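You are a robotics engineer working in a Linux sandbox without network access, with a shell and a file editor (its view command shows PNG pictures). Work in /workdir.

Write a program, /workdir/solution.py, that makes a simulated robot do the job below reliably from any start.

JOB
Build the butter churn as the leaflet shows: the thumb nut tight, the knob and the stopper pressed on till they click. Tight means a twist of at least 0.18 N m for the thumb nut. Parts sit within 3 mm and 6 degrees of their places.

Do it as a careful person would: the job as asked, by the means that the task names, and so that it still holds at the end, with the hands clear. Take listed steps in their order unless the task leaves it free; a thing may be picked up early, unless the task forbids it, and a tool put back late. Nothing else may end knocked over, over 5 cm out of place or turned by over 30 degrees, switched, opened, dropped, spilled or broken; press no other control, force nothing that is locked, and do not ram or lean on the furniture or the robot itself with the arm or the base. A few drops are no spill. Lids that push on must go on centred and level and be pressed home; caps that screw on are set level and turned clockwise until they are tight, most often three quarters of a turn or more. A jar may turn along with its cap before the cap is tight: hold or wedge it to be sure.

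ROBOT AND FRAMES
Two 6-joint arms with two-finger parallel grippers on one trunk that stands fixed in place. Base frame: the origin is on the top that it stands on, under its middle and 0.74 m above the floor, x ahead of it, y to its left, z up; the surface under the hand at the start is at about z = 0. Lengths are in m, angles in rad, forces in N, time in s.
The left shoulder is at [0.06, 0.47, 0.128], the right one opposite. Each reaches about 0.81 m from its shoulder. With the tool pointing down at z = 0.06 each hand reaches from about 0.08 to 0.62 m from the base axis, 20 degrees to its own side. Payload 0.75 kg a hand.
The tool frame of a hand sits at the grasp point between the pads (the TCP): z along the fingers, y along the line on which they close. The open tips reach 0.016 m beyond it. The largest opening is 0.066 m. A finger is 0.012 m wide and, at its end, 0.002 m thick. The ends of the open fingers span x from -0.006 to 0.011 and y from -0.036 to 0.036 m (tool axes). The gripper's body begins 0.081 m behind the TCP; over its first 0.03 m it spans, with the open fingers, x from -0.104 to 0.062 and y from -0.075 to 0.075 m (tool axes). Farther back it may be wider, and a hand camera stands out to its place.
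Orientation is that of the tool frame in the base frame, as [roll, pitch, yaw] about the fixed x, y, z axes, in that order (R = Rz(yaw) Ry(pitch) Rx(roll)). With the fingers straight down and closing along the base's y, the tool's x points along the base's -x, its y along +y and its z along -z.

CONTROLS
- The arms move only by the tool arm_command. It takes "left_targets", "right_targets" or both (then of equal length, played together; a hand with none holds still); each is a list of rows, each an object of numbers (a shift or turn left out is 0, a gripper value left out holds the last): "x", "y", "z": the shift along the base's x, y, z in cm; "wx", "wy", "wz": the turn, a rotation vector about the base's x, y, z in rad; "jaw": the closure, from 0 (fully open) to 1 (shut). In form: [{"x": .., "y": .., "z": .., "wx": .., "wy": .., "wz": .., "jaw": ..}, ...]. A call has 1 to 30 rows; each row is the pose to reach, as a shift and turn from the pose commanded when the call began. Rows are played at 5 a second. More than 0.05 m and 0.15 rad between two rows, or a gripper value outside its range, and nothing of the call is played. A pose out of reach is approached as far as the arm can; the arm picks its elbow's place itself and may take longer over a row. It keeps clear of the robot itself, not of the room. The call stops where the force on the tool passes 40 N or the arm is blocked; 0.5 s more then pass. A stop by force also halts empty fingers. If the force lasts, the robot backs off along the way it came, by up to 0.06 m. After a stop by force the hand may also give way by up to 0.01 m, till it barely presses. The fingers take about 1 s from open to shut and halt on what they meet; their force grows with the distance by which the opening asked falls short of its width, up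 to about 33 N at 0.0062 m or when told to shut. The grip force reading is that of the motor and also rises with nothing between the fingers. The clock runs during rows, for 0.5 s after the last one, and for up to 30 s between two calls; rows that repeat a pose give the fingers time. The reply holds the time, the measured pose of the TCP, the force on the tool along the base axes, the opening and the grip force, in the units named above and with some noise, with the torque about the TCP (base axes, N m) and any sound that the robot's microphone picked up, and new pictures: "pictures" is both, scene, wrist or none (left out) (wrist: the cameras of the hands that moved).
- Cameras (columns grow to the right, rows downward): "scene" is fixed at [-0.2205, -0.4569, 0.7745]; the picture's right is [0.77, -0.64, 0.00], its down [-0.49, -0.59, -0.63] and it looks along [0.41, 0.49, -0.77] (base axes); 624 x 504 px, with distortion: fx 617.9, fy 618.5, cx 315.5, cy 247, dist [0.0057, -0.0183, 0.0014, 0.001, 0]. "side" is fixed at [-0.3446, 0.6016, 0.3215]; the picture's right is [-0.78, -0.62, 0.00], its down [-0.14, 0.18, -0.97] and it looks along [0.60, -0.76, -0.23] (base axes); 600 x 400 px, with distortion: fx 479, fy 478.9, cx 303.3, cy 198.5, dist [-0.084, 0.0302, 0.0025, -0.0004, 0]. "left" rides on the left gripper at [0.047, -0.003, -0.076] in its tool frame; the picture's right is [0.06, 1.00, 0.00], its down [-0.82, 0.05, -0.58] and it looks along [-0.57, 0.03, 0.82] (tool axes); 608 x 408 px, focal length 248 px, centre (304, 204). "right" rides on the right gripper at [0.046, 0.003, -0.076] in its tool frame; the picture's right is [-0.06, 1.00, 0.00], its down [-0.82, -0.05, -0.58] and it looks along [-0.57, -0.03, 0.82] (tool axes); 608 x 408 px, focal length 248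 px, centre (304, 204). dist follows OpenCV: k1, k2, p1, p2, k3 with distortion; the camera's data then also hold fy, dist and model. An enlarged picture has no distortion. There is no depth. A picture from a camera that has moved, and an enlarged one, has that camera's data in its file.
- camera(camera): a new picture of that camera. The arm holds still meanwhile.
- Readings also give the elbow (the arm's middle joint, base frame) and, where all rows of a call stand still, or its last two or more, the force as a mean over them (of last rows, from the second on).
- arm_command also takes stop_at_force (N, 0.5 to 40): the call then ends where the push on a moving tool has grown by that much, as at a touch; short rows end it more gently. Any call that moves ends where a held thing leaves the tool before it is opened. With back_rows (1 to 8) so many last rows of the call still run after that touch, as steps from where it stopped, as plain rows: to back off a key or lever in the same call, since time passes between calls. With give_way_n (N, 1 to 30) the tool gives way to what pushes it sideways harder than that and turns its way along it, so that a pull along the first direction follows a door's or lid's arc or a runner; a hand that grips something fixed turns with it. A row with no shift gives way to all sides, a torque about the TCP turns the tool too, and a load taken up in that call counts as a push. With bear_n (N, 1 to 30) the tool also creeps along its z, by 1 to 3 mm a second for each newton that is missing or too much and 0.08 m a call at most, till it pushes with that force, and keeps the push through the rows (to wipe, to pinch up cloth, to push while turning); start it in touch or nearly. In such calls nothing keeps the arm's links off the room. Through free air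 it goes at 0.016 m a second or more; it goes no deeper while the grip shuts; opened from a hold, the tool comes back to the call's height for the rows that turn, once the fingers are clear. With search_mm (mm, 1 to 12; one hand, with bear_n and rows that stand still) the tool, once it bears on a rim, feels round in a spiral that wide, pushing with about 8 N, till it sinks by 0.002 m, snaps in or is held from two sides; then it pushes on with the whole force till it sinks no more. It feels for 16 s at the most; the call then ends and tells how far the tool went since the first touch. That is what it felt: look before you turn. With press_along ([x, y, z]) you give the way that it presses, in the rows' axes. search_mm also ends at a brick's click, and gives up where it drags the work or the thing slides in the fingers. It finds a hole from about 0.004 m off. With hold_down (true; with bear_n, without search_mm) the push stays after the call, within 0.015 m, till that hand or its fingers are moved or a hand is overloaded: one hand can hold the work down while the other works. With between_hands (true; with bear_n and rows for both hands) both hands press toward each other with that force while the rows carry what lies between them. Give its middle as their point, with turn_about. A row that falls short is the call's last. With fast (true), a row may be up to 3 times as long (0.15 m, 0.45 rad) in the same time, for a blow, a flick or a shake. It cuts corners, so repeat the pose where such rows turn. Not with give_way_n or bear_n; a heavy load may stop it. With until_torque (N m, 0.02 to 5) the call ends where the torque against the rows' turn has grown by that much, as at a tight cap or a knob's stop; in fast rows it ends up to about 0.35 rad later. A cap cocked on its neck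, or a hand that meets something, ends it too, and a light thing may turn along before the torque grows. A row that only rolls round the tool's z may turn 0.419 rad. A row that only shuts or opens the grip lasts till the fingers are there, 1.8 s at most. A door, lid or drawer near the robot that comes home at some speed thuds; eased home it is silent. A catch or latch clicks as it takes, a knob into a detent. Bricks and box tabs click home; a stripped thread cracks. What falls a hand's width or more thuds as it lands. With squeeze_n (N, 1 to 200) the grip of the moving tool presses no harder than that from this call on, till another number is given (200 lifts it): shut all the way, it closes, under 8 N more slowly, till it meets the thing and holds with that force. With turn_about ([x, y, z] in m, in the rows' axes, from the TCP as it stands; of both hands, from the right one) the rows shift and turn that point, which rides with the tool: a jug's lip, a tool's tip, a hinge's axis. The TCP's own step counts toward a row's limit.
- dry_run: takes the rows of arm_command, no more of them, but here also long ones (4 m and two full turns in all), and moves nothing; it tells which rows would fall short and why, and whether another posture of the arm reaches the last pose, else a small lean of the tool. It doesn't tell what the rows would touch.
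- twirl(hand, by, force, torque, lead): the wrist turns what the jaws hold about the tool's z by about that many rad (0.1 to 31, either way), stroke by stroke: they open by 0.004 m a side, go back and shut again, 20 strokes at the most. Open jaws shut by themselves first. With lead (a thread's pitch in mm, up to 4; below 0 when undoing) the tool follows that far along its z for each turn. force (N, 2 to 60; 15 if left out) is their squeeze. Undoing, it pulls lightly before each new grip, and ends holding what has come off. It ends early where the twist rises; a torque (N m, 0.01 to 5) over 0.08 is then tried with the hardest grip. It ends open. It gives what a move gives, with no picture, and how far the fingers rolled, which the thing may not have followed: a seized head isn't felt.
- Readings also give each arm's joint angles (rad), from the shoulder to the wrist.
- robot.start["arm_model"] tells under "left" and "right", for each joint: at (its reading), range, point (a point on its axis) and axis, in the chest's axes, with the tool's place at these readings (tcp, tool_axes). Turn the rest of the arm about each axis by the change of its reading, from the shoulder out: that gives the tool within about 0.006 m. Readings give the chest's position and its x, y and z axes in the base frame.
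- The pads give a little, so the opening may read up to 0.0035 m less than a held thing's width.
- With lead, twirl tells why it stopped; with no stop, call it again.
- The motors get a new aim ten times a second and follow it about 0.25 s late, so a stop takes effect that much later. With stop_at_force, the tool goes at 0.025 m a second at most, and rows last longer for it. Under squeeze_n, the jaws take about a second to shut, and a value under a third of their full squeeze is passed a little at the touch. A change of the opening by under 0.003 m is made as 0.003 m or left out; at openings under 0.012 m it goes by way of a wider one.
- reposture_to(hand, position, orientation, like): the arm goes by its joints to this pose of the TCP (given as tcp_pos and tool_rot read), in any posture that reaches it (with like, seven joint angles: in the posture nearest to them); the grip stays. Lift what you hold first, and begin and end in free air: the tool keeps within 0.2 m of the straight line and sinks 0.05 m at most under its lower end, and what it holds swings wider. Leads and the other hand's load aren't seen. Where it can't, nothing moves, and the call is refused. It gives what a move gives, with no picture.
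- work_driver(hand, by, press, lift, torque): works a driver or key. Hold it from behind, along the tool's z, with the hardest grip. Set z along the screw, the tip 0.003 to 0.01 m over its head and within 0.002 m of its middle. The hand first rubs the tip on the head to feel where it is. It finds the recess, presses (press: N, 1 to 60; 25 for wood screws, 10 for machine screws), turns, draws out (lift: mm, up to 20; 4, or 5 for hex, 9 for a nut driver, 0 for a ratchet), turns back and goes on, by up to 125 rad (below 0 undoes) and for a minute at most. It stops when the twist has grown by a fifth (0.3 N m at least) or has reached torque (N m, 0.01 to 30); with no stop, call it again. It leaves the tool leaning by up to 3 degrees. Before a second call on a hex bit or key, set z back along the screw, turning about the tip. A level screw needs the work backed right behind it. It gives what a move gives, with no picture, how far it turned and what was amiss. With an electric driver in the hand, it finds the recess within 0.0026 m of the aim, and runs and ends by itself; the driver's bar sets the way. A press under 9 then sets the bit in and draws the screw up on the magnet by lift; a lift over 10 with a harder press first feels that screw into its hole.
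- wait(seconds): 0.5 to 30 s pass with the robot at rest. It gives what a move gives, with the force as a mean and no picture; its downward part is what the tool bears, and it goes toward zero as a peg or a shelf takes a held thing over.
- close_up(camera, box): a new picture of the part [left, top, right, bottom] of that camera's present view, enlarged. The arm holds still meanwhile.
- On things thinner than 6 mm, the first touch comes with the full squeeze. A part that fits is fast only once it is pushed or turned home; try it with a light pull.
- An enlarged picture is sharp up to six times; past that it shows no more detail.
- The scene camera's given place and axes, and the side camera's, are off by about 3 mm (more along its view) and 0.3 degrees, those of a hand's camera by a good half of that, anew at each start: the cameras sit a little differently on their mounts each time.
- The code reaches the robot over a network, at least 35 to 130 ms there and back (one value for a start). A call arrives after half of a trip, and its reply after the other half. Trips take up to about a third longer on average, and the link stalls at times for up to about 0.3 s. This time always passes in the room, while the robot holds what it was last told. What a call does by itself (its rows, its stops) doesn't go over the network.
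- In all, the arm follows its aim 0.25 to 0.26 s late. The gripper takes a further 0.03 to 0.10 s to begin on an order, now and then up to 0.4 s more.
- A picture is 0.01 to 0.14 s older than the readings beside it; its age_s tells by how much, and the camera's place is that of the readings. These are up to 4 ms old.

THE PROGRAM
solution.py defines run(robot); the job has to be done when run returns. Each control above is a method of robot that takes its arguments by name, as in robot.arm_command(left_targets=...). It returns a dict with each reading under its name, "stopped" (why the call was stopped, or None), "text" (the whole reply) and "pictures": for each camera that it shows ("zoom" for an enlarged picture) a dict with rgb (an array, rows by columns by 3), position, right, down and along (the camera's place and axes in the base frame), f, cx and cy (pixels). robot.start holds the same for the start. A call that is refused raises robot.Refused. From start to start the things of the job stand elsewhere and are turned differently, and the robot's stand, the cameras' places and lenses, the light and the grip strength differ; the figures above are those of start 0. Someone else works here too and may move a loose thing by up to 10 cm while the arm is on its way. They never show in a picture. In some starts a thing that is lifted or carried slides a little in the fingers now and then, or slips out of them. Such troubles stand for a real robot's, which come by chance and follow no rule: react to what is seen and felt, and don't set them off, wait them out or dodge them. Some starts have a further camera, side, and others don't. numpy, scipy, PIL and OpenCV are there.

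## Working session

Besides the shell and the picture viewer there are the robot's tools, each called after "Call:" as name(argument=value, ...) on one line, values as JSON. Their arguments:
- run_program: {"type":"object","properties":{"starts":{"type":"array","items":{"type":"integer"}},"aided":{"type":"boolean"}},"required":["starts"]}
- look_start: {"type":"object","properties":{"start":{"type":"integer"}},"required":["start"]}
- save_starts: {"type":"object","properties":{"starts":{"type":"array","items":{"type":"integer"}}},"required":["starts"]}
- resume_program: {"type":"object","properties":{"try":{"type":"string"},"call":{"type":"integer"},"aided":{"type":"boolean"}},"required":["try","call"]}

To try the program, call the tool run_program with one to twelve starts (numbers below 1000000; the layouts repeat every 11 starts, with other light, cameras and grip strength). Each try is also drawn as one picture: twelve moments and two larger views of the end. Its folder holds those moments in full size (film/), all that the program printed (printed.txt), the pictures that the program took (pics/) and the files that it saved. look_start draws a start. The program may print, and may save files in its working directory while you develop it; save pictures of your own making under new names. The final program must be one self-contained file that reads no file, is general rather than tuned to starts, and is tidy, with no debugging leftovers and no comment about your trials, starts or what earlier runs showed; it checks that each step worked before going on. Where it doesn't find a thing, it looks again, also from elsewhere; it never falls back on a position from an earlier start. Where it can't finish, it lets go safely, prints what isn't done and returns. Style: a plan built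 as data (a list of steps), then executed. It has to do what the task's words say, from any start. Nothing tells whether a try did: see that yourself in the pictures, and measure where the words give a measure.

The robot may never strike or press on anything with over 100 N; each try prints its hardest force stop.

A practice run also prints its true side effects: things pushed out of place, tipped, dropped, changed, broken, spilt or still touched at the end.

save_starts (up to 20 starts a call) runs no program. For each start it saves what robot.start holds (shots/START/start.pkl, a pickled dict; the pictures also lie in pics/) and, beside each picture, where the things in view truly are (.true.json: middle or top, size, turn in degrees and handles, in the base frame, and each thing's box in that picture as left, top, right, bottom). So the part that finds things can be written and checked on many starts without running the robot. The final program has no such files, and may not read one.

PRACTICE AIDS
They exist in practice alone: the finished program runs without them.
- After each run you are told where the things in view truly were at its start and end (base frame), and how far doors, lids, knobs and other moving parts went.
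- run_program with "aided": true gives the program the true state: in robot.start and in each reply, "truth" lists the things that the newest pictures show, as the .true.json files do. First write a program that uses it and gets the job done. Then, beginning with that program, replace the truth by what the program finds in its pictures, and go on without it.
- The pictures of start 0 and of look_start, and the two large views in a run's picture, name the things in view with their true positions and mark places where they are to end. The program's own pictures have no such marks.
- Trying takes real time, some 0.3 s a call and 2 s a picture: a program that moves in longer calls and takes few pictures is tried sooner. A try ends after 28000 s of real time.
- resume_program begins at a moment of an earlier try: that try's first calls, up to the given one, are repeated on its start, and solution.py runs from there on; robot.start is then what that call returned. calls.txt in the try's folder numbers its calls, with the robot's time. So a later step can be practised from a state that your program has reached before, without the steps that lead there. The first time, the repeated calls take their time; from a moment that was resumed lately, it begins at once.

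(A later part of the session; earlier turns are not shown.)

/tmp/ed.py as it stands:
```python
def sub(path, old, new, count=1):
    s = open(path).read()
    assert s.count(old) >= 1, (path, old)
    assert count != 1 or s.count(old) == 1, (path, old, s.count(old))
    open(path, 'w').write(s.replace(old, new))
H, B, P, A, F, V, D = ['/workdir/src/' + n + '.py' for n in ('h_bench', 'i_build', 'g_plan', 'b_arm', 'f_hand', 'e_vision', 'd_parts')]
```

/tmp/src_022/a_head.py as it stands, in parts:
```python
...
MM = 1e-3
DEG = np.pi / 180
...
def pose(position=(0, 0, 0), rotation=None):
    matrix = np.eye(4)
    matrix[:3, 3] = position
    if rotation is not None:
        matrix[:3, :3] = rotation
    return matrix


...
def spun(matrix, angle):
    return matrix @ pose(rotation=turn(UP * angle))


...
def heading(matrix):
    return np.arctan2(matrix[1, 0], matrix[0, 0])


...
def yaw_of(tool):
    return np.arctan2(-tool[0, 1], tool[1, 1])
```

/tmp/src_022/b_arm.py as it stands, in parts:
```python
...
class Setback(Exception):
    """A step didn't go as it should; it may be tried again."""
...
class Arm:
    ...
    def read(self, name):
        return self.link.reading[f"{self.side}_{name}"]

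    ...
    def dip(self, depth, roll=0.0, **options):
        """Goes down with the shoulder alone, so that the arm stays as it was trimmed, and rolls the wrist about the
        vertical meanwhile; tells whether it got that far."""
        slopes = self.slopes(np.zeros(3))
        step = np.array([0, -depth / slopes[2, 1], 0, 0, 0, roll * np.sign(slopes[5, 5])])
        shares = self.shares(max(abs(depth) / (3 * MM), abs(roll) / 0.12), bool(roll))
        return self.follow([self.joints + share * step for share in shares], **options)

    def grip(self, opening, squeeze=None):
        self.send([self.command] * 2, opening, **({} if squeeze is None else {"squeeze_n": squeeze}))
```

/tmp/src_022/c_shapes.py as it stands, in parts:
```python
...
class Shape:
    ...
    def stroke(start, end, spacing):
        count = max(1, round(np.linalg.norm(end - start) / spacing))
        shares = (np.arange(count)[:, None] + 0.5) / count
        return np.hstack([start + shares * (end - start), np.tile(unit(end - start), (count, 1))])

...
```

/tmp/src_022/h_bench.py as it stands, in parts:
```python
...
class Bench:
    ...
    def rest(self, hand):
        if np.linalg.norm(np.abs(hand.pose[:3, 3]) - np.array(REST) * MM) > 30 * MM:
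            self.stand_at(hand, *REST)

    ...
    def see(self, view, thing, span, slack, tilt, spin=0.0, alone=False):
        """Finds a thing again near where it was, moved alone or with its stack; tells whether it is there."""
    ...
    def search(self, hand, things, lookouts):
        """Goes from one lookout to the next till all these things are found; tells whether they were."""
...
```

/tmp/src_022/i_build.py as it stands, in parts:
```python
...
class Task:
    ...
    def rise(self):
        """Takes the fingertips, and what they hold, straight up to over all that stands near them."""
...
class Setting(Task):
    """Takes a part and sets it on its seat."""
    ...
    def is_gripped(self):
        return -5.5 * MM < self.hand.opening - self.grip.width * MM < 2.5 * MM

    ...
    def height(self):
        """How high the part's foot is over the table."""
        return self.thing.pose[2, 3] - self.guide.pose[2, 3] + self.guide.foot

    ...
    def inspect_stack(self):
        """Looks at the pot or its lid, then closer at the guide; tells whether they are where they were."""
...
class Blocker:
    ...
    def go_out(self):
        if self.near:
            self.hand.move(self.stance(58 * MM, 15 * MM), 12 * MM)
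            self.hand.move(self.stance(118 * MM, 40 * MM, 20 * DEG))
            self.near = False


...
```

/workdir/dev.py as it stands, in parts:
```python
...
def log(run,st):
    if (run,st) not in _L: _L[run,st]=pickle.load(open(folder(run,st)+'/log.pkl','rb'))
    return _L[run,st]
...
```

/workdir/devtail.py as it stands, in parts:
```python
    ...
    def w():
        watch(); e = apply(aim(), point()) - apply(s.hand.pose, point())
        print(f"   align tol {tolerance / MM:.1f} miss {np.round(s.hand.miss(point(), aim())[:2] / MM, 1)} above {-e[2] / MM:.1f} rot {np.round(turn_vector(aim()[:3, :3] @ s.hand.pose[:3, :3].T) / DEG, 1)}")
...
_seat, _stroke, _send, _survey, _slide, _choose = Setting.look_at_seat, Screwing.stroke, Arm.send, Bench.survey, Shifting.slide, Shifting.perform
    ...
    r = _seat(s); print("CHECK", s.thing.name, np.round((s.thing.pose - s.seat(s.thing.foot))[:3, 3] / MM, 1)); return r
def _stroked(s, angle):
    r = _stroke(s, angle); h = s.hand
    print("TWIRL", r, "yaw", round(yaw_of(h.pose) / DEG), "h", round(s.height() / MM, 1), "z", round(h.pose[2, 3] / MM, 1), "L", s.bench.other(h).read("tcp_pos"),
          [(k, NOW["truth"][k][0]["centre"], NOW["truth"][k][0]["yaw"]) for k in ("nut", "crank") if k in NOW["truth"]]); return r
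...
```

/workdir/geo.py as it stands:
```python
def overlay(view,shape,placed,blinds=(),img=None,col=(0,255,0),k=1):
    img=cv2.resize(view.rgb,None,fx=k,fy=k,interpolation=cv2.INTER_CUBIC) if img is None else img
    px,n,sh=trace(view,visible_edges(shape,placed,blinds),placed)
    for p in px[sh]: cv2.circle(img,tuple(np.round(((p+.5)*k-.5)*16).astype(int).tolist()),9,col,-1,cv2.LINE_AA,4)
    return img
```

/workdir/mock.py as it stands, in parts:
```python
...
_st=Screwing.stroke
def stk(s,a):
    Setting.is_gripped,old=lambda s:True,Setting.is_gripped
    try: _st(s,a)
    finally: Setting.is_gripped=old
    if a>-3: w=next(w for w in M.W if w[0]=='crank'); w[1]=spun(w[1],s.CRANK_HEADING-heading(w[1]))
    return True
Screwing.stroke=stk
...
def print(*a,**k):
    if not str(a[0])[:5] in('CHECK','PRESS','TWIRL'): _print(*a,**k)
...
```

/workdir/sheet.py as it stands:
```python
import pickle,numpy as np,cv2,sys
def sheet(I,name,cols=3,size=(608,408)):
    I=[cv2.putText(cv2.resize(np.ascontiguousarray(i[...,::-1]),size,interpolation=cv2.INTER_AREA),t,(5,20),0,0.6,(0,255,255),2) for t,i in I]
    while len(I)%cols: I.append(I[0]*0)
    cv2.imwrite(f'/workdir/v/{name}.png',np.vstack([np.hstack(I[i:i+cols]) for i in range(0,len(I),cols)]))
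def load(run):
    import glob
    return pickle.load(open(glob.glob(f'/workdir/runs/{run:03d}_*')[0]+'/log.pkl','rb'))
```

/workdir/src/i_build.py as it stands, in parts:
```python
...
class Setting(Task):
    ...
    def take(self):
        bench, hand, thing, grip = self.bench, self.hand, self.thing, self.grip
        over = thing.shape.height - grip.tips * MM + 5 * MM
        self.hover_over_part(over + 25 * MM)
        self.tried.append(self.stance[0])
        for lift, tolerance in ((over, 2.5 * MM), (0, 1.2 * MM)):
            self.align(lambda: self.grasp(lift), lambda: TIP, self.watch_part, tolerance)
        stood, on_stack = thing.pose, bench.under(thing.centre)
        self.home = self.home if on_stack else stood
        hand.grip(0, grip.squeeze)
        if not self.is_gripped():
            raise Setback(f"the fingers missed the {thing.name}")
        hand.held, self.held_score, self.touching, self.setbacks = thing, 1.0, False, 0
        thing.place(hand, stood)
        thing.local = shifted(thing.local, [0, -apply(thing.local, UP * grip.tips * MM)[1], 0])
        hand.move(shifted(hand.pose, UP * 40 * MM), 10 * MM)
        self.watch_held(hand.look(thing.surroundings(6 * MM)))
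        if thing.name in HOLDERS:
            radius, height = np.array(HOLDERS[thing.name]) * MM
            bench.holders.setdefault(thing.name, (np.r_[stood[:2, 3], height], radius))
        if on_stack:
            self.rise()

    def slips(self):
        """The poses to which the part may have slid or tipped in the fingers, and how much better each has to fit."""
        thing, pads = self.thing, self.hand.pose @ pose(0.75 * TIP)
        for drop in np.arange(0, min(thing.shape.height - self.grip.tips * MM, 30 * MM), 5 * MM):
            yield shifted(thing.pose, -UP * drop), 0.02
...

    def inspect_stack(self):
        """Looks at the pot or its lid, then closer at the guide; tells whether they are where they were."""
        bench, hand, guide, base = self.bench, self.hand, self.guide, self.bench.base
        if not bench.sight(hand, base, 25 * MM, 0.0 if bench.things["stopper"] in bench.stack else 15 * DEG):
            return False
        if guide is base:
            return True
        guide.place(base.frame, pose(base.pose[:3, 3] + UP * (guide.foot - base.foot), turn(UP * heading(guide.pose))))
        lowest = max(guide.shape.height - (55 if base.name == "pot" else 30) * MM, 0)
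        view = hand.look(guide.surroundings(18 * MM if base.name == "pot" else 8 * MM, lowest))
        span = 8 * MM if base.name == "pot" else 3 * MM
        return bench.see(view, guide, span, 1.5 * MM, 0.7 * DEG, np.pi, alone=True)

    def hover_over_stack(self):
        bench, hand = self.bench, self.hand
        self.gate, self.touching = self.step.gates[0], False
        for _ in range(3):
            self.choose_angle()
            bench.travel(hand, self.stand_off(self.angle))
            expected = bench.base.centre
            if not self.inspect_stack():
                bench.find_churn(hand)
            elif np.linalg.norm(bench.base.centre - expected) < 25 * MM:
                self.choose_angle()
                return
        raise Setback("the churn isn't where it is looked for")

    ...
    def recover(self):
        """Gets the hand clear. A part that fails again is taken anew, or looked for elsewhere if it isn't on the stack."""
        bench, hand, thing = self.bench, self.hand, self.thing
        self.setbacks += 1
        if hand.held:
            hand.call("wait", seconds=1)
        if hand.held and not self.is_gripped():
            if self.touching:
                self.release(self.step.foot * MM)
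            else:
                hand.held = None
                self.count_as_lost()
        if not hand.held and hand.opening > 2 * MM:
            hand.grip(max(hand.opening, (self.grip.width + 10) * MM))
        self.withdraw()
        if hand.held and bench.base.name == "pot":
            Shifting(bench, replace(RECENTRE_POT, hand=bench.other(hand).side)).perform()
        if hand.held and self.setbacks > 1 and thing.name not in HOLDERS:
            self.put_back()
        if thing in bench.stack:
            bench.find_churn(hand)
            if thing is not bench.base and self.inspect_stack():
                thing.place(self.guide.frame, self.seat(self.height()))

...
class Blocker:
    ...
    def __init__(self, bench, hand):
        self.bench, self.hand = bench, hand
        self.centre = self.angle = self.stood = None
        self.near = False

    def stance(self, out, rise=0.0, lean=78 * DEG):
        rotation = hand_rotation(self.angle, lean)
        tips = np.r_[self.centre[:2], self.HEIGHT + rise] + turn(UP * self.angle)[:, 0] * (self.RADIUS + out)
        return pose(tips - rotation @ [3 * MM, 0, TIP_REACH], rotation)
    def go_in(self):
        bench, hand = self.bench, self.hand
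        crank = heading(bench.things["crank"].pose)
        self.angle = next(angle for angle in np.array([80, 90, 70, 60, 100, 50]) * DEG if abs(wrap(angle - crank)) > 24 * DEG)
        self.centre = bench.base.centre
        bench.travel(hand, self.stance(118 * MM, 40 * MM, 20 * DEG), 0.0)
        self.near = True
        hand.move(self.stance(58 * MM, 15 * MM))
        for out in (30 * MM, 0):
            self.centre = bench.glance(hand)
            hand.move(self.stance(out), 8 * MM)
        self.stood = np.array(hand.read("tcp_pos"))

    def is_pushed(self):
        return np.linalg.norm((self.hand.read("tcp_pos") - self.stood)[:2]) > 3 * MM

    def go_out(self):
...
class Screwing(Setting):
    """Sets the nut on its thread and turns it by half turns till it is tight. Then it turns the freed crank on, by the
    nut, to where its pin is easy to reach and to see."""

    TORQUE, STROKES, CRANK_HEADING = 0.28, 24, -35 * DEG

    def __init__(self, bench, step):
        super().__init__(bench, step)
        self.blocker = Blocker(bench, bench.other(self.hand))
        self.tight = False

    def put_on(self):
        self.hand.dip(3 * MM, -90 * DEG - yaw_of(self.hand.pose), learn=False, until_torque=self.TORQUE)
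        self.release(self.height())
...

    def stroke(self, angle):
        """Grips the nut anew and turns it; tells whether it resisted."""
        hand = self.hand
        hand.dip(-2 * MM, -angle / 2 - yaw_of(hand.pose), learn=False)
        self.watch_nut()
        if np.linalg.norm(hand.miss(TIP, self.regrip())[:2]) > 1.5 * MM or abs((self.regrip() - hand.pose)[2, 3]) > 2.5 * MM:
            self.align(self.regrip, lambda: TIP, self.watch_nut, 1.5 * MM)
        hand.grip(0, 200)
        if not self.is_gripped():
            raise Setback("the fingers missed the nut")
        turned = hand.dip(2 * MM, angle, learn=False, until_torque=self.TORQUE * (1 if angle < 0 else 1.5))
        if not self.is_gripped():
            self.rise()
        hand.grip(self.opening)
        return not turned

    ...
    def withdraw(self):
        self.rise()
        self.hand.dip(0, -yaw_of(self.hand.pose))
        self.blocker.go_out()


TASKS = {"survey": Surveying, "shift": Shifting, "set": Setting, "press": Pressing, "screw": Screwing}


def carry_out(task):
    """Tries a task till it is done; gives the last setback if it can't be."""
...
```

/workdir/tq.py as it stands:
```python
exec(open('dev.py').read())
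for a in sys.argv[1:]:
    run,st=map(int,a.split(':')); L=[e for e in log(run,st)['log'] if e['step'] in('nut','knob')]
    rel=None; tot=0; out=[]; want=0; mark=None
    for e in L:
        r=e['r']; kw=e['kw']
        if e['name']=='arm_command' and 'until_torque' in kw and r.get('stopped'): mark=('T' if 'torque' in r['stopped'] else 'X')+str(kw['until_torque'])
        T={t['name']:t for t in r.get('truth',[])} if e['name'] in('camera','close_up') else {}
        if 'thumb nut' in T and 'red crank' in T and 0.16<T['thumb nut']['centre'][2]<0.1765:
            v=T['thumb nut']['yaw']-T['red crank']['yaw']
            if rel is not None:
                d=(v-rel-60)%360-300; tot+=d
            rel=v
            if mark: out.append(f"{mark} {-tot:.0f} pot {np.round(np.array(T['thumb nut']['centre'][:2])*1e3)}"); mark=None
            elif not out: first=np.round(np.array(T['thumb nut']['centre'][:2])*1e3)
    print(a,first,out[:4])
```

```bash
cd /workdir; cat scan.py
```

```text
exec(open('/workdir/dev.py').read())
run=int(sys.argv[1])
for d in sorted(glob.glob(f'runs/{run:03d}_start*')):
    st=int(d.split('start')[1]); G=log(run,st); out=[]
    # true slide of held parts in the tool
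    by={}
    for f in G['fits']:
        if f['held'] and f['truth']:
            W=f['cam']@f['pose']; t=min(f['truth'],key=lambda t:np.linalg.norm(W[:3,3]-t['centre']))
            tool=f['cam']@f['mount']; by.setdefault(f['name'],{})[f['n']]=(apply(inverse(tool),t['centre'])/MM,t['tilt'],(f['mount'] if 0 else inverse(f['mount'])@f['pose'])[:3,3]/MM)
    for k,v in by.items():
        P=np.array([x[0] for x in v.values()]); Q=np.array([x[2] for x in v.values()])
        st0=[f for f in G['fits'] if f['name']==k and f['held']][0]; g=(inverse(st0['mount'])@st0['guess'])[:3,3]/MM
        if np.abs(Q-g).max()>3.5: out.append(f"{k} slid {np.round(Q[0]-g)}..{np.round(Q[-1]-g)} tilt {[x[1] for x in v.values()][:4]}")
    last={}
    for e in G['log']:
        for t in e['r'].get('truth',[]):
            n=t['name']
            if n=='wooden dasher' or t['centre'][2]>.03 and n!='churn pot' or 'tray' in n and 0: continue
            if n in last and np.linalg.norm(np.array(t['centre'])-last[n])[()]>.022: out.append(f"{n} moved #{e['n']}({e['step']}) {last[n]}->{t['centre']}")
            last[n]=t['centre']
    print(st,out,[l.strip()[:30] for l in open(d+'/debug.txt') if 'survey' in l or 'MISSING' in l][3:])
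```

```bash
cd /workdir; python3 - <<'EOF'
exec(open('dev.py').read())
G=log(22,407)
for e in G['log']:
    if 605<=e['n']<=636:
        r=e['r']; kw=e['kw']
        T={t['name']:t for t in r.get('truth',[])}
        s=' '.join(f"{k[:9]} {T[k]['centre']} {T[k]['yaw']}" for k in('churn pot','churn lid','red crank','thumb nut') if k in T and e['name'] in('camera','close_up'))
        side='L' if 'left_targets' in kw else 'R' if 'right_targets' in kw else ''
        print(e['n'],e['name'],side,len(kw.get('left_targets',kw.get('right_targets',[]))),{k:v for k,v in kw.items() if 'targets' not in k and k!='box'},r.get('clock'),'L',r.get('left_tcp_pos'),r.get('left_contact_force'),'R',r.get('right_tcp_pos'),r.get('right_grip_width'),r.get('right_wrist_torque'),(r.get('stopped') or '')[:50],s)
EOF
python3 tq.py 22:400 22:401 22:402 22:403 22:404 22:405 22:406 22:407 22:408 22:409 22:410 22:411; python3 scan.py 22
```

```text
605 close_up  0 {'camera': 'right'} None L None None R None None None  churn pot [0.203, -0.031, 0.058] -92.0 churn lid [0.202, -0.03, 0.122] 29.0 red crank [0.201, -0.003, 0.156] 91.0 thumb nut [0.201, -0.029, 0.167] 52.0
606 arm_command R 1 {} 956.1 L [0.2275, 0.0199, 0.1498] [0.8, 0.0, -0.7] R [0.1987, -0.0268, 0.182] 0.0453 [-0.18, 0.04, -0.02]  
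607 arm_command R 1 {} 956.9 L [0.2274, 0.0198, 0.1498] [0.5, -0.2, -0.2] R [0.1995, -0.0262, 0.1797] 0.0453 [-0.27, 0.15, 0.02]  
608 arm_command R 10 {} 959.5 L [0.2273, 0.0198, 0.1498] [-0.4, 0.0, 0.2] R [0.1977, -0.0257, 0.1796] 0.0453 [-0.18, 0.09, 0.01]  
609 arm_command R 10 {} 962.1 L [0.2272, 0.0198, 0.1497] [0.9, -0.5, -0.2] R [0.1987, -0.0255, 0.1786] 0.0453 [-0.18, 0.07, 0.05]  
610 close_up  0 {'camera': 'right'} None L None None R None None None  churn pot [0.203, -0.031, 0.058] -92.0 churn lid [0.202, -0.03, 0.122] 29.0 red crank [0.201, -0.003, 0.156] 91.0 thumb nut [0.201, -0.029, 0.167] 52.0
611 arm_command R 10 {} 965.3 L [0.2271, 0.0198, 0.1497] [0.8, -0.2, 0.0] R [0.1988, -0.0257, 0.1832] 0.0453 [0.07, -0.06, 0.0]  
612 close_up  0 {'camera': 'right'} None L None None R None None None  churn pot [0.203, -0.031, 0.058] -92.0 churn lid [0.202, -0.03, 0.122] 29.0 red crank [0.201, -0.003, 0.156] 91.0 thumb nut [0.201, -0.029, 0.167] 52.0
613 arm_command R 2 {} 967.0 L [0.2271, 0.0198, 0.1497] [0.9, 0.4, -0.2] R [0.1993, -0.0246, 0.1734] 0.0453 [-0.03, 0.04, -0.01]  
614 arm_command R 3 {} 968.2 L [0.227, 0.0198, 0.1497] [-0.1, 0.1, -0.4] R [0.199, -0.0246, 0.1757] 0.0453 [-0.03, 0.06, 0.02]  
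615 close_up  0 {'camera': 'right'} None L None None R None None None  churn pot [0.203, -0.031, 0.058] -92.0 churn lid [0.202, -0.03, 0.122] 29.0 red crank [0.201, -0.003, 0.156] 91.0 thumb nut [0.201, -0.029, 0.167] 53.0
616 arm_command R 2 {'squeeze_n': 200} 970.0 L [0.227, 0.0198, 0.1497] [-0.1, -0.1, 0.6] R [0.1991, -0.0244, 0.1762] 0.0289 [0.23, -0.11, -0.03]  
617 arm_command R 29 {'until_torque': 0.28} 979.1 L [0.2285, 0.0201, 0.1493] [-0.4, -0.1, -0.3] R [0.1972, -0.0263, 0.1714] 0.0 [0.29, -0.18, 0.01] stopped in row 28 (right hand): the held thing lef 
618 arm_command R 5 {} 980.7 L [0.2285, 0.0201, 0.1493] [0.1, -0.2, -0.1] R [0.1973, -0.0255, 0.1967] 0.0 [0.29, 0.04, 0.02]  
619 arm_command R 2 {} 983.1 L [0.2286, 0.0201, 0.1493] [0.0, 0.0, 0.2] R [0.1973, -0.0253, 0.1968] 0.0444 [-0.28, 0.1, -0.02]  
620 arm_command L 8 {} 985.4 L [0.2354, 0.08, 0.1787] [5.9, -7.0, -2.6] R [0.1972, -0.0254, 0.1966] 0.0444 [-0.23, 0.1, 0.02]  
621 arm_command L 19 {} 989.9 L [0.238, 0.138, 0.1962] [-4.7, 7.2, -3.9] R [0.1972, -0.0255, 0.1963] 0.0444 [-0.15, 0.04, 0.0]  
622 arm_command R 24 {} 995.3 L [0.2379, 0.1369, 0.1973] [-4.1, 4.3, -2.0] R [0.1975, -0.0271, 0.2121] 0.0444 [0.27, -0.11, 0.0]  
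623 close_up  0 {'camera': 'right'} None L None None R None None None  churn pot [0.194, -0.006, 0.058] -100.0 churn lid [0.194, -0.005, 0.122] 20.0 red crank [0.195, 0.022, 0.156] 89.0 thumb nut [0.194, -0.003, 0.167] -39.0
624 arm_command R 7 {} 998.2 L [0.2415, 0.1402, 0.1962] [-0.4, 9.7, -3.8] R [0.1958, -0.0024, 0.1832] 0.0444 [1.25, -0.12, -0.26]  
625 arm_command R 2 {} 999.2 L [0.2415, 0.1404, 0.1959] [-1.8, 9.4, -3.7] R [0.1959, -0.0022, 0.1828] 0.0444 [1.3, -0.16, -0.33]  
626 arm_command R 2 {} 1000.2 L [0.2422, 0.1409, 0.1951] [-1.1, 11.8, -6.9] R [0.1965, -0.0015, 0.1816] 0.0444 [2.12, -0.22, -0.36]  
627 arm_command R 10 {} 1002.9 L [0.2429, 0.142, 0.1942] [0.3, 10.5, -2.5] R [0.1945, -0.0001, 0.1804] 0.0444 [1.56, -0.18, -0.43]  
628 arm_command R 10 {} 1005.5 L [0.2424, 0.1419, 0.1938] [-1.6, 9.2, -3.5] R [0.193, -0.0003, 0.1806] 0.0444 [1.22, -0.04, -0.41]  
629 close_up  0 {'camera': 'right'} None L None None R None None None  churn pot [0.194, -0.006, 0.058] -100.0 churn lid [0.194, -0.005, 0.122] 20.0 red crank [0.195, 0.022, 0.156] 89.0 thumb nut [0.194, -0.003, 0.167] -39.0
630 arm_command R 2 {'squeeze_n': 200} 1007.5 L [0.2423, 0.1418, 0.1938] [-1.0, 9.8, -4.1] R [0.1929, -0.0003, 0.1805] 0.0284 [1.28, -0.12, -0.4]  
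631 arm_command R 21 {'until_torque': 0.28} 1008.7 L [0.2436, 0.1424, 0.1935] [-1.1, 4.4, -1.9] R [0.1924, -0.0005, 0.1804] 0.0283 [0.53, 0.13, -0.27] stopped in row 3 (right hand): the torque grew by  
632 arm_command R 2 {} 1010.4 L [0.2436, 0.1428, 0.1933] [-0.7, 2.5, -3.1] R [0.1925, -0.0007, 0.1804] 0.0443 [0.28, 0.01, -0.04]  
633 arm_command R 4 {} 1011.8 L [0.2433, 0.1426, 0.1934] [1.4, 0.3, -0.1] R [0.1934, -0.0001, 0.1961] 0.0443 [0.29, 0.0, -0.01]  
634 arm_command R 12 {} 1014.8 L [0.2431, 0.1425, 0.1934] [0.9, 0.1, 0.5] R [0.1941, -0.001, 0.1995] 0.0443 [0.21, 0.0, 0.03]  
635 wait  0 {'seconds': 0.5} 1015.9 L [0.2431, 0.1424, 0.1935] [1.0, 0.7, 0.4] R [0.1941, -0.001, 0.1995] 0.0443 [0.18, 0.02, 0.04]  
636 dry_run L 6 {} None L None None R None None None  
22:400 [192. -49.] ['T0.28 2305 pot [192. -48.]']
22:401 [201. -42.] ['T0.28 2295 pot [200. -41.]']
22:402 [195. -45.] ['T0.28 2334 pot [190. -56.]']
22:403 [213. -61.] ['T0.28 2291 pot [214. -59.]']
22:404 [199. -41.] ['T0.28 2294 pot [200. -39.]']
22:405 [195. -50.] ['T0.28 2271 pot [193. -49.]']
22:406 [194. -52.] ['T0.28 2263 pot [192. -51.]']
22:407 [201. -29.] ['X0.28 2297 pot [194.  -3.]', 'T0.28 2297 pot [193.  -3.]']
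22:408 [202. -35.] ['T0.28 2284 pot [201. -34.]']
22:409 [199. -38.] ['T0.28 2294 pot [199. -38.]']
22:410 [201. -42.] ['T0.28 2298 pot [201. -41.]']
22:411 [190. -46.] ['T0.28 2349 pot [188. -43.]']
400 ['shaft slid [-23.  -3.  -6.]..[-1. -1. -0.] tilt [0, 3, 0, 0]', 'green stopper moved #338(stopper) [0.157, 0.119, 0.016]->[0.152, 0.189, 0.016]'] ['== survey left #339']
401 ['shaft slid [-24.  -0.  -2.]..[1. 2. 2.] tilt [1, 1, 1, 1]', 'upper dasher slid [ 0. -0. -0.]..[-1.  0.  5.] tilt [0, 3, 1, 1]', 'knob slid [-1.  0. -1.]..[ 0. -0. -4.] tilt [1, 3, 3, 3]'] []
402 ['shaft slid [-25.  -1.   1.]..[-1.  1. -0.] tilt [0, 0, 1, 0]', 'lid slid [-0.  0. -0.]..[-1.  0. -2.] tilt [0, 1, 0, 1]', 'crank slid [-1.  0. -0.]..[-4. -1. -1.] tilt [4, 5, 1, 2]'] ['== survey left #84']
403 ['shaft slid [-24.  -2.  -3.]..[-2.  1.  2.] tilt [0, 2, 1, 1]'] []
404 ['shaft slid [-22.  -2.  -2.]..[-1.  0. -0.] tilt [0, 0, 1, 1]', 'churn pot moved #33() [0.17, -0.037, 0.058]->[0.203, -0.04, 0.058]'] []
405 ['shaft slid [-23.  -0.  -1.]..[-1.  1.  0.] tilt [0, 1, 2, 0]', 'lower dasher slid [0. 0. 1.]..[-2.  0.  5.] tilt [0, 4, 0, 0]'] []
406 ['shaft slid [-18.  -1.  -1.]..[-1. -1. -0.] tilt [0, 1, 1, 1]', 'lower dasher slid [ 1.  0. -0.]..[-3.  0.  8.] tilt [0, 6, 0, 1]'] []
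407 ['shaft slid [-21.  -1.  -2.]..[-19.   0.  -1.] tilt [0, 0, 1, 1]', 'churn pot moved #617(nut) [0.203, -0.031, 0.058]->[0.194, -0.006, 0.058]'] []
408 ['shaft slid [-24.  -1.  -3.]..[-1. -0. -0.] tilt [0, 0, 1, 1]'] []
409 ['shaft slid [-22.   0.  -1.]..[-0.  0. -0.] tilt [0, 0, 1, 1]'] []
410 ['shaft slid [-24.  -3.  -4.]..[-2.  0. -0.] tilt [0, 0, 0, 1]', 'churn pot moved #43() [0.171, -0.039, 0.058]->[0.206, -0.041, 0.058]'] []
411 ['shaft slid [-8.  0.  5.]..[-0.  0. -0.] tilt [0, 0, 0, 1]', 'green stopper moved #311(stopper) [0.157, 0.118, 0.016]->[0.098, 0.135, 0.016]'] ['== survey left #312']
```

```bash
cd /workdir && cat > tq2.py <<'EOF'
exec(open('dev.py').read())
import re
for run in map(int,sys.argv[1:]):
  for d in sorted(glob.glob(f'runs/{run:03d}_start*')):
    st=int(d.split('start')[1]); L=[e for e in log(run,st)['log'] if e['step']=='nut']
    last=None; out=[]; prev=None
    for i,e in enumerate(L):
        r=e['r']; kw=e['kw']
        T={t['name']:t for t in r.get('truth',[])} if e['name'] in('camera','close_up') else {}
        if 'thumb nut' in T and 'red crank' in T: last=T
        if e['name']=='arm_command' and 'until_torque' in kw and r.get('stopped') and last:
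            nxt=next((U for f in L[i+1:] if f['name'] in('camera','close_up') for U in [{t['name']:t for t in f['r'].get('truth',[])}] if 'thumb nut' in U and 'red crank' in U),None)
            if not nxt: continue
            dp=np.round((np.array(nxt['thumb nut']['centre'])-last['thumb nut']['centre'])[:2]*1e3)
            dn=(nxt['thumb nut']['yaw']-last['thumb nut']['yaw']-60)%360-300; dc=(nxt['red crank']['yaw']-last['red crank']['yaw']+180)%360-180
            R=Rotation.from_euler('xyz',r['right_tool_rot']).as_matrix()
            out.append(f"{re.search('row (.d*[0-9]*)',r['stopped']).group(1)} {'T' if 'torque' in r['stopped'] else 'X'} yaw {yaw_of(pose(rotation=R))/DEG:.0f} nut {dn:.0f} crank {last['red crank']['yaw']:.0f}{dc:+.0f} dpot {dp} w {r['right_grip_width']*1e3:.1f} gf {r['right_grip_force']} tz {r['right_wrist_torque'][2]}")
    print(run,st,' | '.join(out[:3]))
EOF
python3 tq2.py 20 21 22
```

```text
20 200 17 T yaw -10 nut -80 crank 94-5 dpot [0. 1.] w 28.1 gf 32.4 tz -0.03
20 201 
20 202 19 T yaw -17 nut -104 crank 97-3 dpot [1. 1.] w 28.8 gf 32.0 tz -0.04
20 203 16 T yaw 0 nut -96 crank 94+1 dpot [1. 2.] w 28.3 gf 32.9 tz -0.03 | 29 T yaw -81 nut -174 crank 94-4 dpot [1. 2.] w 28.3 gf 33.3 tz -0.01
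20 204 13 T yaw 24 nut -63 crank 95-3 dpot [-2.  1.] w 28.5 gf 32.1 tz 0.0
20 205 14 T yaw 11 nut -77 crank 94-3 dpot [0. 0.] w 28.3 gf 32.7 tz -0.01
20 206 20 T yaw -25 nut -116 crank 94-7 dpot [-1.  2.] w 28.3 gf 32.8 tz -0.06
20 207 14 T yaw 14 nut -52 crank 95-3 dpot [0. 0.] w 28.4 gf 32.8 tz -0.01
20 208 12 T yaw 32 nut -63 crank 95-4 dpot [0. 2.] w 28.6 gf 32.9 tz -0.03
20 209 28 T yaw -82 nut -125 crank 94-13 dpot [-3. -2.] w 24.1 gf 32.5 tz -0.01
20 210 18 T yaw -7 nut -84 crank 96-5 dpot [0. 1.] w 28.4 gf 32.5 tz -0.03
20 211 14 T yaw 12 nut -61 crank 95-6 dpot [-1.  1.] w 28.2 gf 33.1 tz -0.04
21 300 14 T yaw 9 nut -79 crank 93-3 dpot [0. 2.] w 28.3 gf 32.4 tz -0.03
21 301 
21 302 13 X yaw 23 nut 8 crank 90+10 dpot [10. 11.] w 0.0 gf 25.6 tz -0.05
21 303 
21 304 
21 305 21 T yaw -26 nut -119 crank 95-4 dpot [1. 2.] w 28.3 gf 33.3 tz -0.06
21 306 15 T yaw 6 nut -85 crank 95+0 dpot [0. 3.] w 28.3 gf 33.2 tz -0.02 | 21 T yaw -38 nut -127 crank 95-3 dpot [1. 1.] w 28.9 gf 32.5 tz 0.04
21 307 
21 308 14 T yaw 12 nut -76 crank 95-8 dpot [-3.  2.] w 28.4 gf 33.2 tz -0.07
21 309 
21 310 19 T yaw -18 nut -88 crank 95-6 dpot [0. 1.] w 28.3 gf 31.4 tz -0.04
21 311 15 T yaw 4 nut -83 crank 96-4 dpot [1. 1.] w 28.8 gf 33.1 tz -0.04
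22 400 17 T yaw -4 nut -95 crank 94-3 dpot [0. 1.] w 28.2 gf 31.7 tz -0.02
22 401 16 T yaw -0 nut -95 crank 95-6 dpot [-1.  1.] w 28.3 gf 32.8 tz -0.02
22 402 29 T yaw -88 nut -127 crank 95-11 dpot [ -5. -11.] w 0.0 gf 22.8 tz -0.04
22 403 15 T yaw 5 nut -84 crank 94-2 dpot [1. 2.] w 28.5 gf 33.4 tz -0.04
22 404 17 T yaw -8 nut -98 crank 93-4 dpot [1. 2.] w 28.9 gf 30.1 tz -0.05
22 405 15 T yaw 10 nut -56 crank 94-4 dpot [-2.  1.] w 28.4 gf 29.2 tz -0.05
22 406 12 T yaw 31 nut -63 crank 94-5 dpot [-2.  1.] w 28.5 gf 27.6 tz 0.02
22 407 28 X yaw -86 nut -92 crank 91-2 dpot [-7. 26.] w 0.0 gf 25.5 tz 0.01
22 408 14 T yaw 17 nut -77 crank 92-6 dpot [-1.  1.] w 28.6 gf 32.8 tz -0.04
22 409 20 T yaw -22 nut -95 crank 98-4 dpot [0. 0.] w 28.4 gf 33.3 tz -0.05
22 410 20 T yaw -27 nut -90 crank 93-4 dpot [0. 1.] w 28.5 gf 26.9 tz -0.05
22 411 8 T yaw 55 nut -14 crank 90-10 dpot [-2.  3.] w 28.8 gf 30.1 tz -0.01
```

```bash
cd /workdir && cat > tq3.py <<'EOF'
exec(open('dev.py').read())
import re
for run in map(int,sys.argv[1:]):
  for d in sorted(glob.glob(f'runs/{run:03d}_start*')):
    st=int(d.split('start')[1]); L=[e for e in log(run,st)['log'] if e['step']=='nut']
    stood=None; out=[]
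    for i,e in enumerate(L):
        r=e['r']; kw=e['kw']
        if e['name']!='arm_command': continue
        if 'left_targets' in kw: stood=np.array(r['left_tcp_pos']); f0=np.array(r['left_contact_force'])
        if 'until_torque' in kw and stood is not None and r['left_tcp_pos'][1]<.06:
            s=r.get('stopped') or ''
            out.append(f"{'T' if 'torque' in s else 'X' if s else ''}{np.linalg.norm((r['left_tcp_pos']-stood)[:2])*1e3:.1f}/{r['left_contact_force'][0]:.1f}/{r['right_wrist_torque'][2]:.2f}")
    if out: print(run,st,len(out),' '.join(out[3:4]+['..']+out[-4:]))
EOF
python3 tq3.py 20 21 22
```

```text
20 200 14 3.2/0.6/0.07 .. 3.5/1.1/0.04 3.5/-0.3/0.08 4.0/1.5/0.20 T7.7/-0.1/-0.03
20 202 14 2.6/1.6/0.05 .. 2.6/0.1/0.07 2.6/0.2/0.03 3.0/1.9/0.17 T6.9/-1.4/-0.04
20 203 14 2.5/0.3/0.10 .. 3.3/0.0/0.11 3.3/0.0/0.06 3.5/0.6/0.06 T7.1/-1.0/-0.01
20 204 14 2.8/0.6/0.04 .. 3.0/0.8/-0.01 3.0/-0.2/0.07 3.6/1.8/0.18 T5.7/-1.2/0.00
20 205 14 2.5/0.8/0.08 .. 2.6/1.5/0.10 2.5/0.3/0.08 2.8/1.2/0.14 T4.7/-1.1/-0.01
20 206 14 2.5/0.6/0.06 .. 3.0/-0.3/0.07 3.0/0.2/0.09 3.6/1.3/0.22 T7.6/0.5/-0.06
20 207 14 2.8/0.2/0.04 .. 2.7/0.8/0.07 2.8/0.4/0.13 4.0/2.3/0.21 T6.6/-0.8/-0.01
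20 208 14 3.4/0.4/0.06 .. 3.2/1.0/0.05 3.2/0.3/0.05 3.6/2.2/0.17 T5.8/-1.0/-0.03
20 209 14 2.6/0.1/0.05 .. 2.9/0.1/0.06 2.9/-0.3/0.06 4.2/1.8/0.20 T10.2/-0.3/-0.01
20 210 14 3.2/0.2/0.02 .. 3.5/0.2/0.08 3.6/0.1/0.06 4.2/2.0/0.20 T8.3/-1.4/-0.03
20 211 14 3.1/0.0/0.06 .. 3.2/-0.4/0.03 3.1/0.2/0.06 3.5/2.1/0.24 T7.0/-0.2/-0.04
21 300 14 2.5/-0.6/0.08 .. 2.8/-0.5/0.08 2.8/-0.2/0.07 3.5/1.7/0.16 T5.9/-0.8/-0.03
21 302 15 3.5/-0.1/0.06 .. 3.4/0.6/0.07 4.2/0.4/0.16 11.2/7.1/0.61 X5.5/-0.6/-0.05
21 305 14 3.1/-0.3/0.04 .. 3.3/0.2/0.05 3.3/0.5/0.05 3.9/1.8/0.20 T8.3/-0.6/-0.06
21 306 14 2.8/-0.6/0.07 .. 3.0/1.0/0.07 3.0/0.5/0.09 3.0/0.5/0.07 T5.6/-0.1/0.04
21 308 14 3.0/-1.4/0.04 .. 3.3/0.4/0.04 3.3/0.7/0.07 4.4/2.7/0.26 T7.9/-0.5/-0.07
21 310 14 2.4/0.5/0.00 .. 2.7/0.4/0.03 2.7/0.4/0.08 3.4/2.0/0.19 T8.0/-1.0/-0.04
21 311 14 2.8/-0.2/0.07 .. 2.8/-0.9/0.04 2.8/0.5/0.08 3.2/1.8/0.21 T6.0/-0.4/-0.04
22 400 14 1.8/-0.2/0.05 .. 2.1/0.3/0.08 2.1/0.3/0.04 2.2/1.6/0.19 T5.6/-0.4/-0.02
22 401 14 2.5/-0.4/0.06 .. 2.5/0.3/0.07 2.5/-0.3/0.04 3.0/1.6/0.18 T6.1/-1.5/-0.02
22 402 14 2.9/0.3/0.07 .. 2.7/-0.2/0.02 2.7/0.2/0.03 3.0/1.3/0.15 T8.0/-1.7/-0.04
22 403 14 2.6/-0.1/0.10 .. 3.0/-0.9/0.10 3.0/0.2/0.09 3.2/1.5/0.21 T4.4/-0.3/-0.04
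22 404 14 3.0/0.7/0.08 .. 3.1/0.2/0.05 3.1/0.6/0.12 3.8/1.8/0.22 T7.1/-0.3/-0.05
22 405 14 3.0/0.5/0.05 .. 3.2/0.8/0.02 3.3/-0.1/0.08 4.0/1.7/0.18 T6.4/0.1/-0.05
22 406 14 3.1/0.5/0.07 .. 3.1/0.2/0.07 3.2/0.4/0.03 3.8/1.1/0.14 T6.3/-0.9/0.02
22 407 14 2.9/0.4/0.02 .. 3.0/0.7/0.05 3.0/-0.1/0.08 3.4/2.5/0.25 X3.7/-0.4/0.01
22 408 14 2.7/0.3/0.12 .. 2.9/0.8/0.09 2.9/0.2/0.05 3.3/1.9/0.21 T6.4/0.6/-0.04
22 409 14 2.5/-0.4/0.05 .. 2.6/1.2/0.07 2.5/0.0/0.03 3.0/1.9/0.15 T7.2/1.0/-0.05
22 410 14 2.4/0.4/0.05 .. 2.5/1.1/0.05 2.5/-0.3/0.07 2.6/2.1/0.17 T5.7/-1.0/-0.05
22 411 15 2.5/0.1/0.04 .. 2.6/0.0/0.01 2.5/1.3/0.12 8.5/5.6/0.55 T9.1/-0.7/-0.01
```

```bash
cd /workdir && python3 - <<'EOF'
exec(open('/tmp/ed.py').read())
sub(B,'''        self.centre = self.angle = self.stood = None
''','''        self.centre = self.angle = None
''')
sub(B,'''        self.stood = np.array(hand.read("tcp_pos"))

    def is_pushed(self):
        return np.linalg.norm((self.hand.read("tcp_pos") - self.stood)[:2]) > 3 * MM
''','''''')
sub(B,'''            self.near = False


class Screwing''','''            self.near = False
            self.bench.rest(self.hand)


class Screwing''')
sub(B,'''    """Sets the nut on its thread and turns it by half turns till it is tight. Then it turns the freed crank on, by the
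    nut, to where its pin is easy to reach and to see."""

    TORQUE, STROKES, CRANK_HEADING = 0.28, 24, -35 * DEG
''','''    """Sets the nut on its thread and turns it by half turns, and near its seat by short strokes in which the fingers
    close across the blocker's push. Then it turns the freed crank on, by the nut, to where its pin is easy to reach."""

    TORQUE, WRIST_FRICTION, STROKES, CRANK_HEADING = 0.28, 0.06, 36, -35 * DEG
''')
sub(B,'''    def stroke(self, angle):
        """Grips the nut anew and turns it; tells whether it resisted."""
        hand = self.hand
        hand.dip(-2 * MM, -angle / 2 - yaw_of(hand.pose), learn=False)
''','''    def stroke(self, angle, middle=0.0):
        """Grips the nut anew and turns it, through a middle yaw; gives the twist at the end, or None if it stopped."""
        hand = self.hand
        hand.dip(-2 * MM, middle - angle / 2 - yaw_of(hand.pose), learn=False)
''')
sub(B,'''        if not self.is_gripped():
            self.rise()
        hand.grip(self.opening)
        return not turned

    def tighten(self):
        """The nut is tight when it resists, down on the washer, so hard that the blocker gives way, or twice running."""
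        stops = 0
        for _ in range(self.STROKES):
            stops = stops + 1 if self.stroke(-np.pi) else 0
            if stops > 1 or stops and self.blocker.is_pushed():
                if self.height() < (self.step.foot + 3) * MM:
                    return
                self.stroke(np.pi)
                stops = 0
        raise Setback("the nut doesn't get tight")
''','''        twist = hand.read("wrist_torque")[2] - self.WRIST_FRICTION if turned else None
        if not self.is_gripped():
            raise Setback("the nut has slipped out of the fingers")
        hand.grip(self.opening)
        return twist

    def tighten(self):
        """The nut is tight when, down on the washer, it bears the torque or stops two strokes running."""
        stops = 0
        for _ in range(self.STROKES):
            gap = self.height() - self.step.foot * MM
            twist = self.stroke(-70 * DEG, 90 * DEG) if gap < 2.2 * MM or stops else self.stroke(-np.pi)
            stops = stops + 1 if twist is None else 0
            if stops > 1 or not stops and twist > self.TORQUE:
                if self.height() < (self.step.foot + 3) * MM:
                    return
                self.stroke(np.pi)
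                stops = 0
        raise Setback("the nut doesn't get tight")
''')
sub(B,'''        self.hand.dip(0, -yaw_of(self.hand.pose))
        self.blocker.go_out()
''','''        self.hand.dip(0, -yaw_of(self.hand.pose))
        self.blocker.go_out()

    def recover(self):
        super().recover()
        if self.thing in self.bench.stack:
            self.inspect_stack(self.bench.things["crank"])
''')
sub(B,'''    def inspect_stack(self):
        """Looks at the pot or its lid, then closer at the guide; tells whether they are where they were."""
        bench, hand, guide, base = self.bench, self.hand, self.guide, self.bench.base
''','''    def inspect_stack(self, guide):
        """Looks at the pot or its lid, then closer at a guide on its axis; tells whether they are where they were."""
        bench, hand, base = self.bench, self.hand, self.bench.base
''')
sub(B,'''            if not self.inspect_stack():''','''            if not self.inspect_stack(self.guide):''')
sub(B,'''bench.base and self.inspect_stack():''','''bench.base and self.inspect_stack(self.guide):''')
sub('devtail.py','''def _stroked(s, angle):
    r = _stroke(s, angle); h = s.hand''','''def _stroked(s, *angle):
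    r = _stroke(s, *angle); h = s.hand''')
sub('mock.py','''def stk(s,a):
    Setting.is_gripped,old=lambda s:True,Setting.is_gripped
    try: _st(s,a)
    finally: Setting.is_gripped=old
    if a>-3: w=next(w for w in M.W if w[0]=='crank'); w[1]=spun(w[1],s.CRANK_HEADING-heading(w[1]))
    return True''','''def stk(s,a,m=0.0):
    Setting.is_gripped,old=lambda s:True,Setting.is_gripped
    try: _st(s,a,m)
    finally: Setting.is_gripped=old
    if a>-3 and not m: w=next(w for w in M.W if w[0]=='crank'); w[1]=spun(w[1],s.CRANK_HEADING-heading(w[1]))
    return None''')
EOF
for r in 020 021 022; do for d in runs/${r}_start*; do grep TWIRL $d/debug.txt | awk '{printf "%s ", $6}' | awk -v d=$d '{n=NF; if(n>5) print d, n, $(n-5),$(n-4),$(n-3),$(n-2),$(n-1),$n}'; done; done
```

```text
runs/020_start200 14 163.5 163.0 162.5 161.9 161.5 161.0
runs/020_start202 14 163.5 163.0 162.5 162.0 161.6 161.1
runs/020_start203 14 163.3 162.9 162.7 162.0 161.6 161.2
runs/020_start204 14 163.3 162.9 162.3 161.9 161.6 160.9
runs/020_start205 14 163.6 162.9 162.5 162.0 161.6 160.9
runs/020_start206 14 163.5 162.9 162.4 161.8 161.4 160.9
runs/020_start207 14 163.3 162.7 162.3 161.8 161.3 160.8
runs/020_start208 14 163.4 162.7 162.5 161.9 161.5 160.8
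runs/020_start209 14 163.4 162.8 162.3 161.8 161.4 160.9
runs/020_start210 14 163.4 162.8 162.4 162.0 161.6 161.0
runs/020_start211 14 163.7 163.1 162.5 161.9 161.5 161.1
runs/021_start300 15 163.1 162.6 162.0 161.6 161.0 160.9
runs/021_start302 15 163.4 162.8 162.3 161.8 161.2 161.0
runs/021_start305 15 162.9 162.4 161.9 161.7 160.9 160.7
runs/021_start306 15 162.8 162.6 162.0 161.7 161.1 160.8
runs/021_start308 15 162.6 162.3 161.7 161.3 160.8 160.7
runs/021_start310 15 162.7 162.3 161.8 161.3 160.8 160.7
runs/021_start311 15 163.1 162.4 162.0 161.4 161.0 161.0
runs/022_start400 15 162.9 162.6 161.9 161.6 161.0 160.8
runs/022_start401 15 162.8 162.4 161.9 161.6 160.8 160.7
runs/022_start402 15 163.0 162.7 161.9 161.7 161.0 161.2
runs/022_start403 15 162.9 162.7 162.0 161.5 160.9 160.7
runs/022_start404 15 163.0 162.6 161.9 161.6 161.0 160.8
runs/022_start405 15 162.8 162.5 161.8 161.6 160.9 160.8
runs/022_start406 15 163.0 162.4 161.9 161.6 161.0 161.1
runs/022_start407 15 162.8 162.5 161.7 161.5 160.8 160.9
runs/022_start408 15 162.9 162.6 161.9 161.5 160.9 160.9
runs/022_start409 15 163.0 162.4 162.0 161.3 161.0 161.0
runs/022_start410 15 162.9 162.4 162.0 161.4 160.9 160.8
runs/022_start411 16 162.5 162.0 161.5 161.0 160.7 160.8
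```

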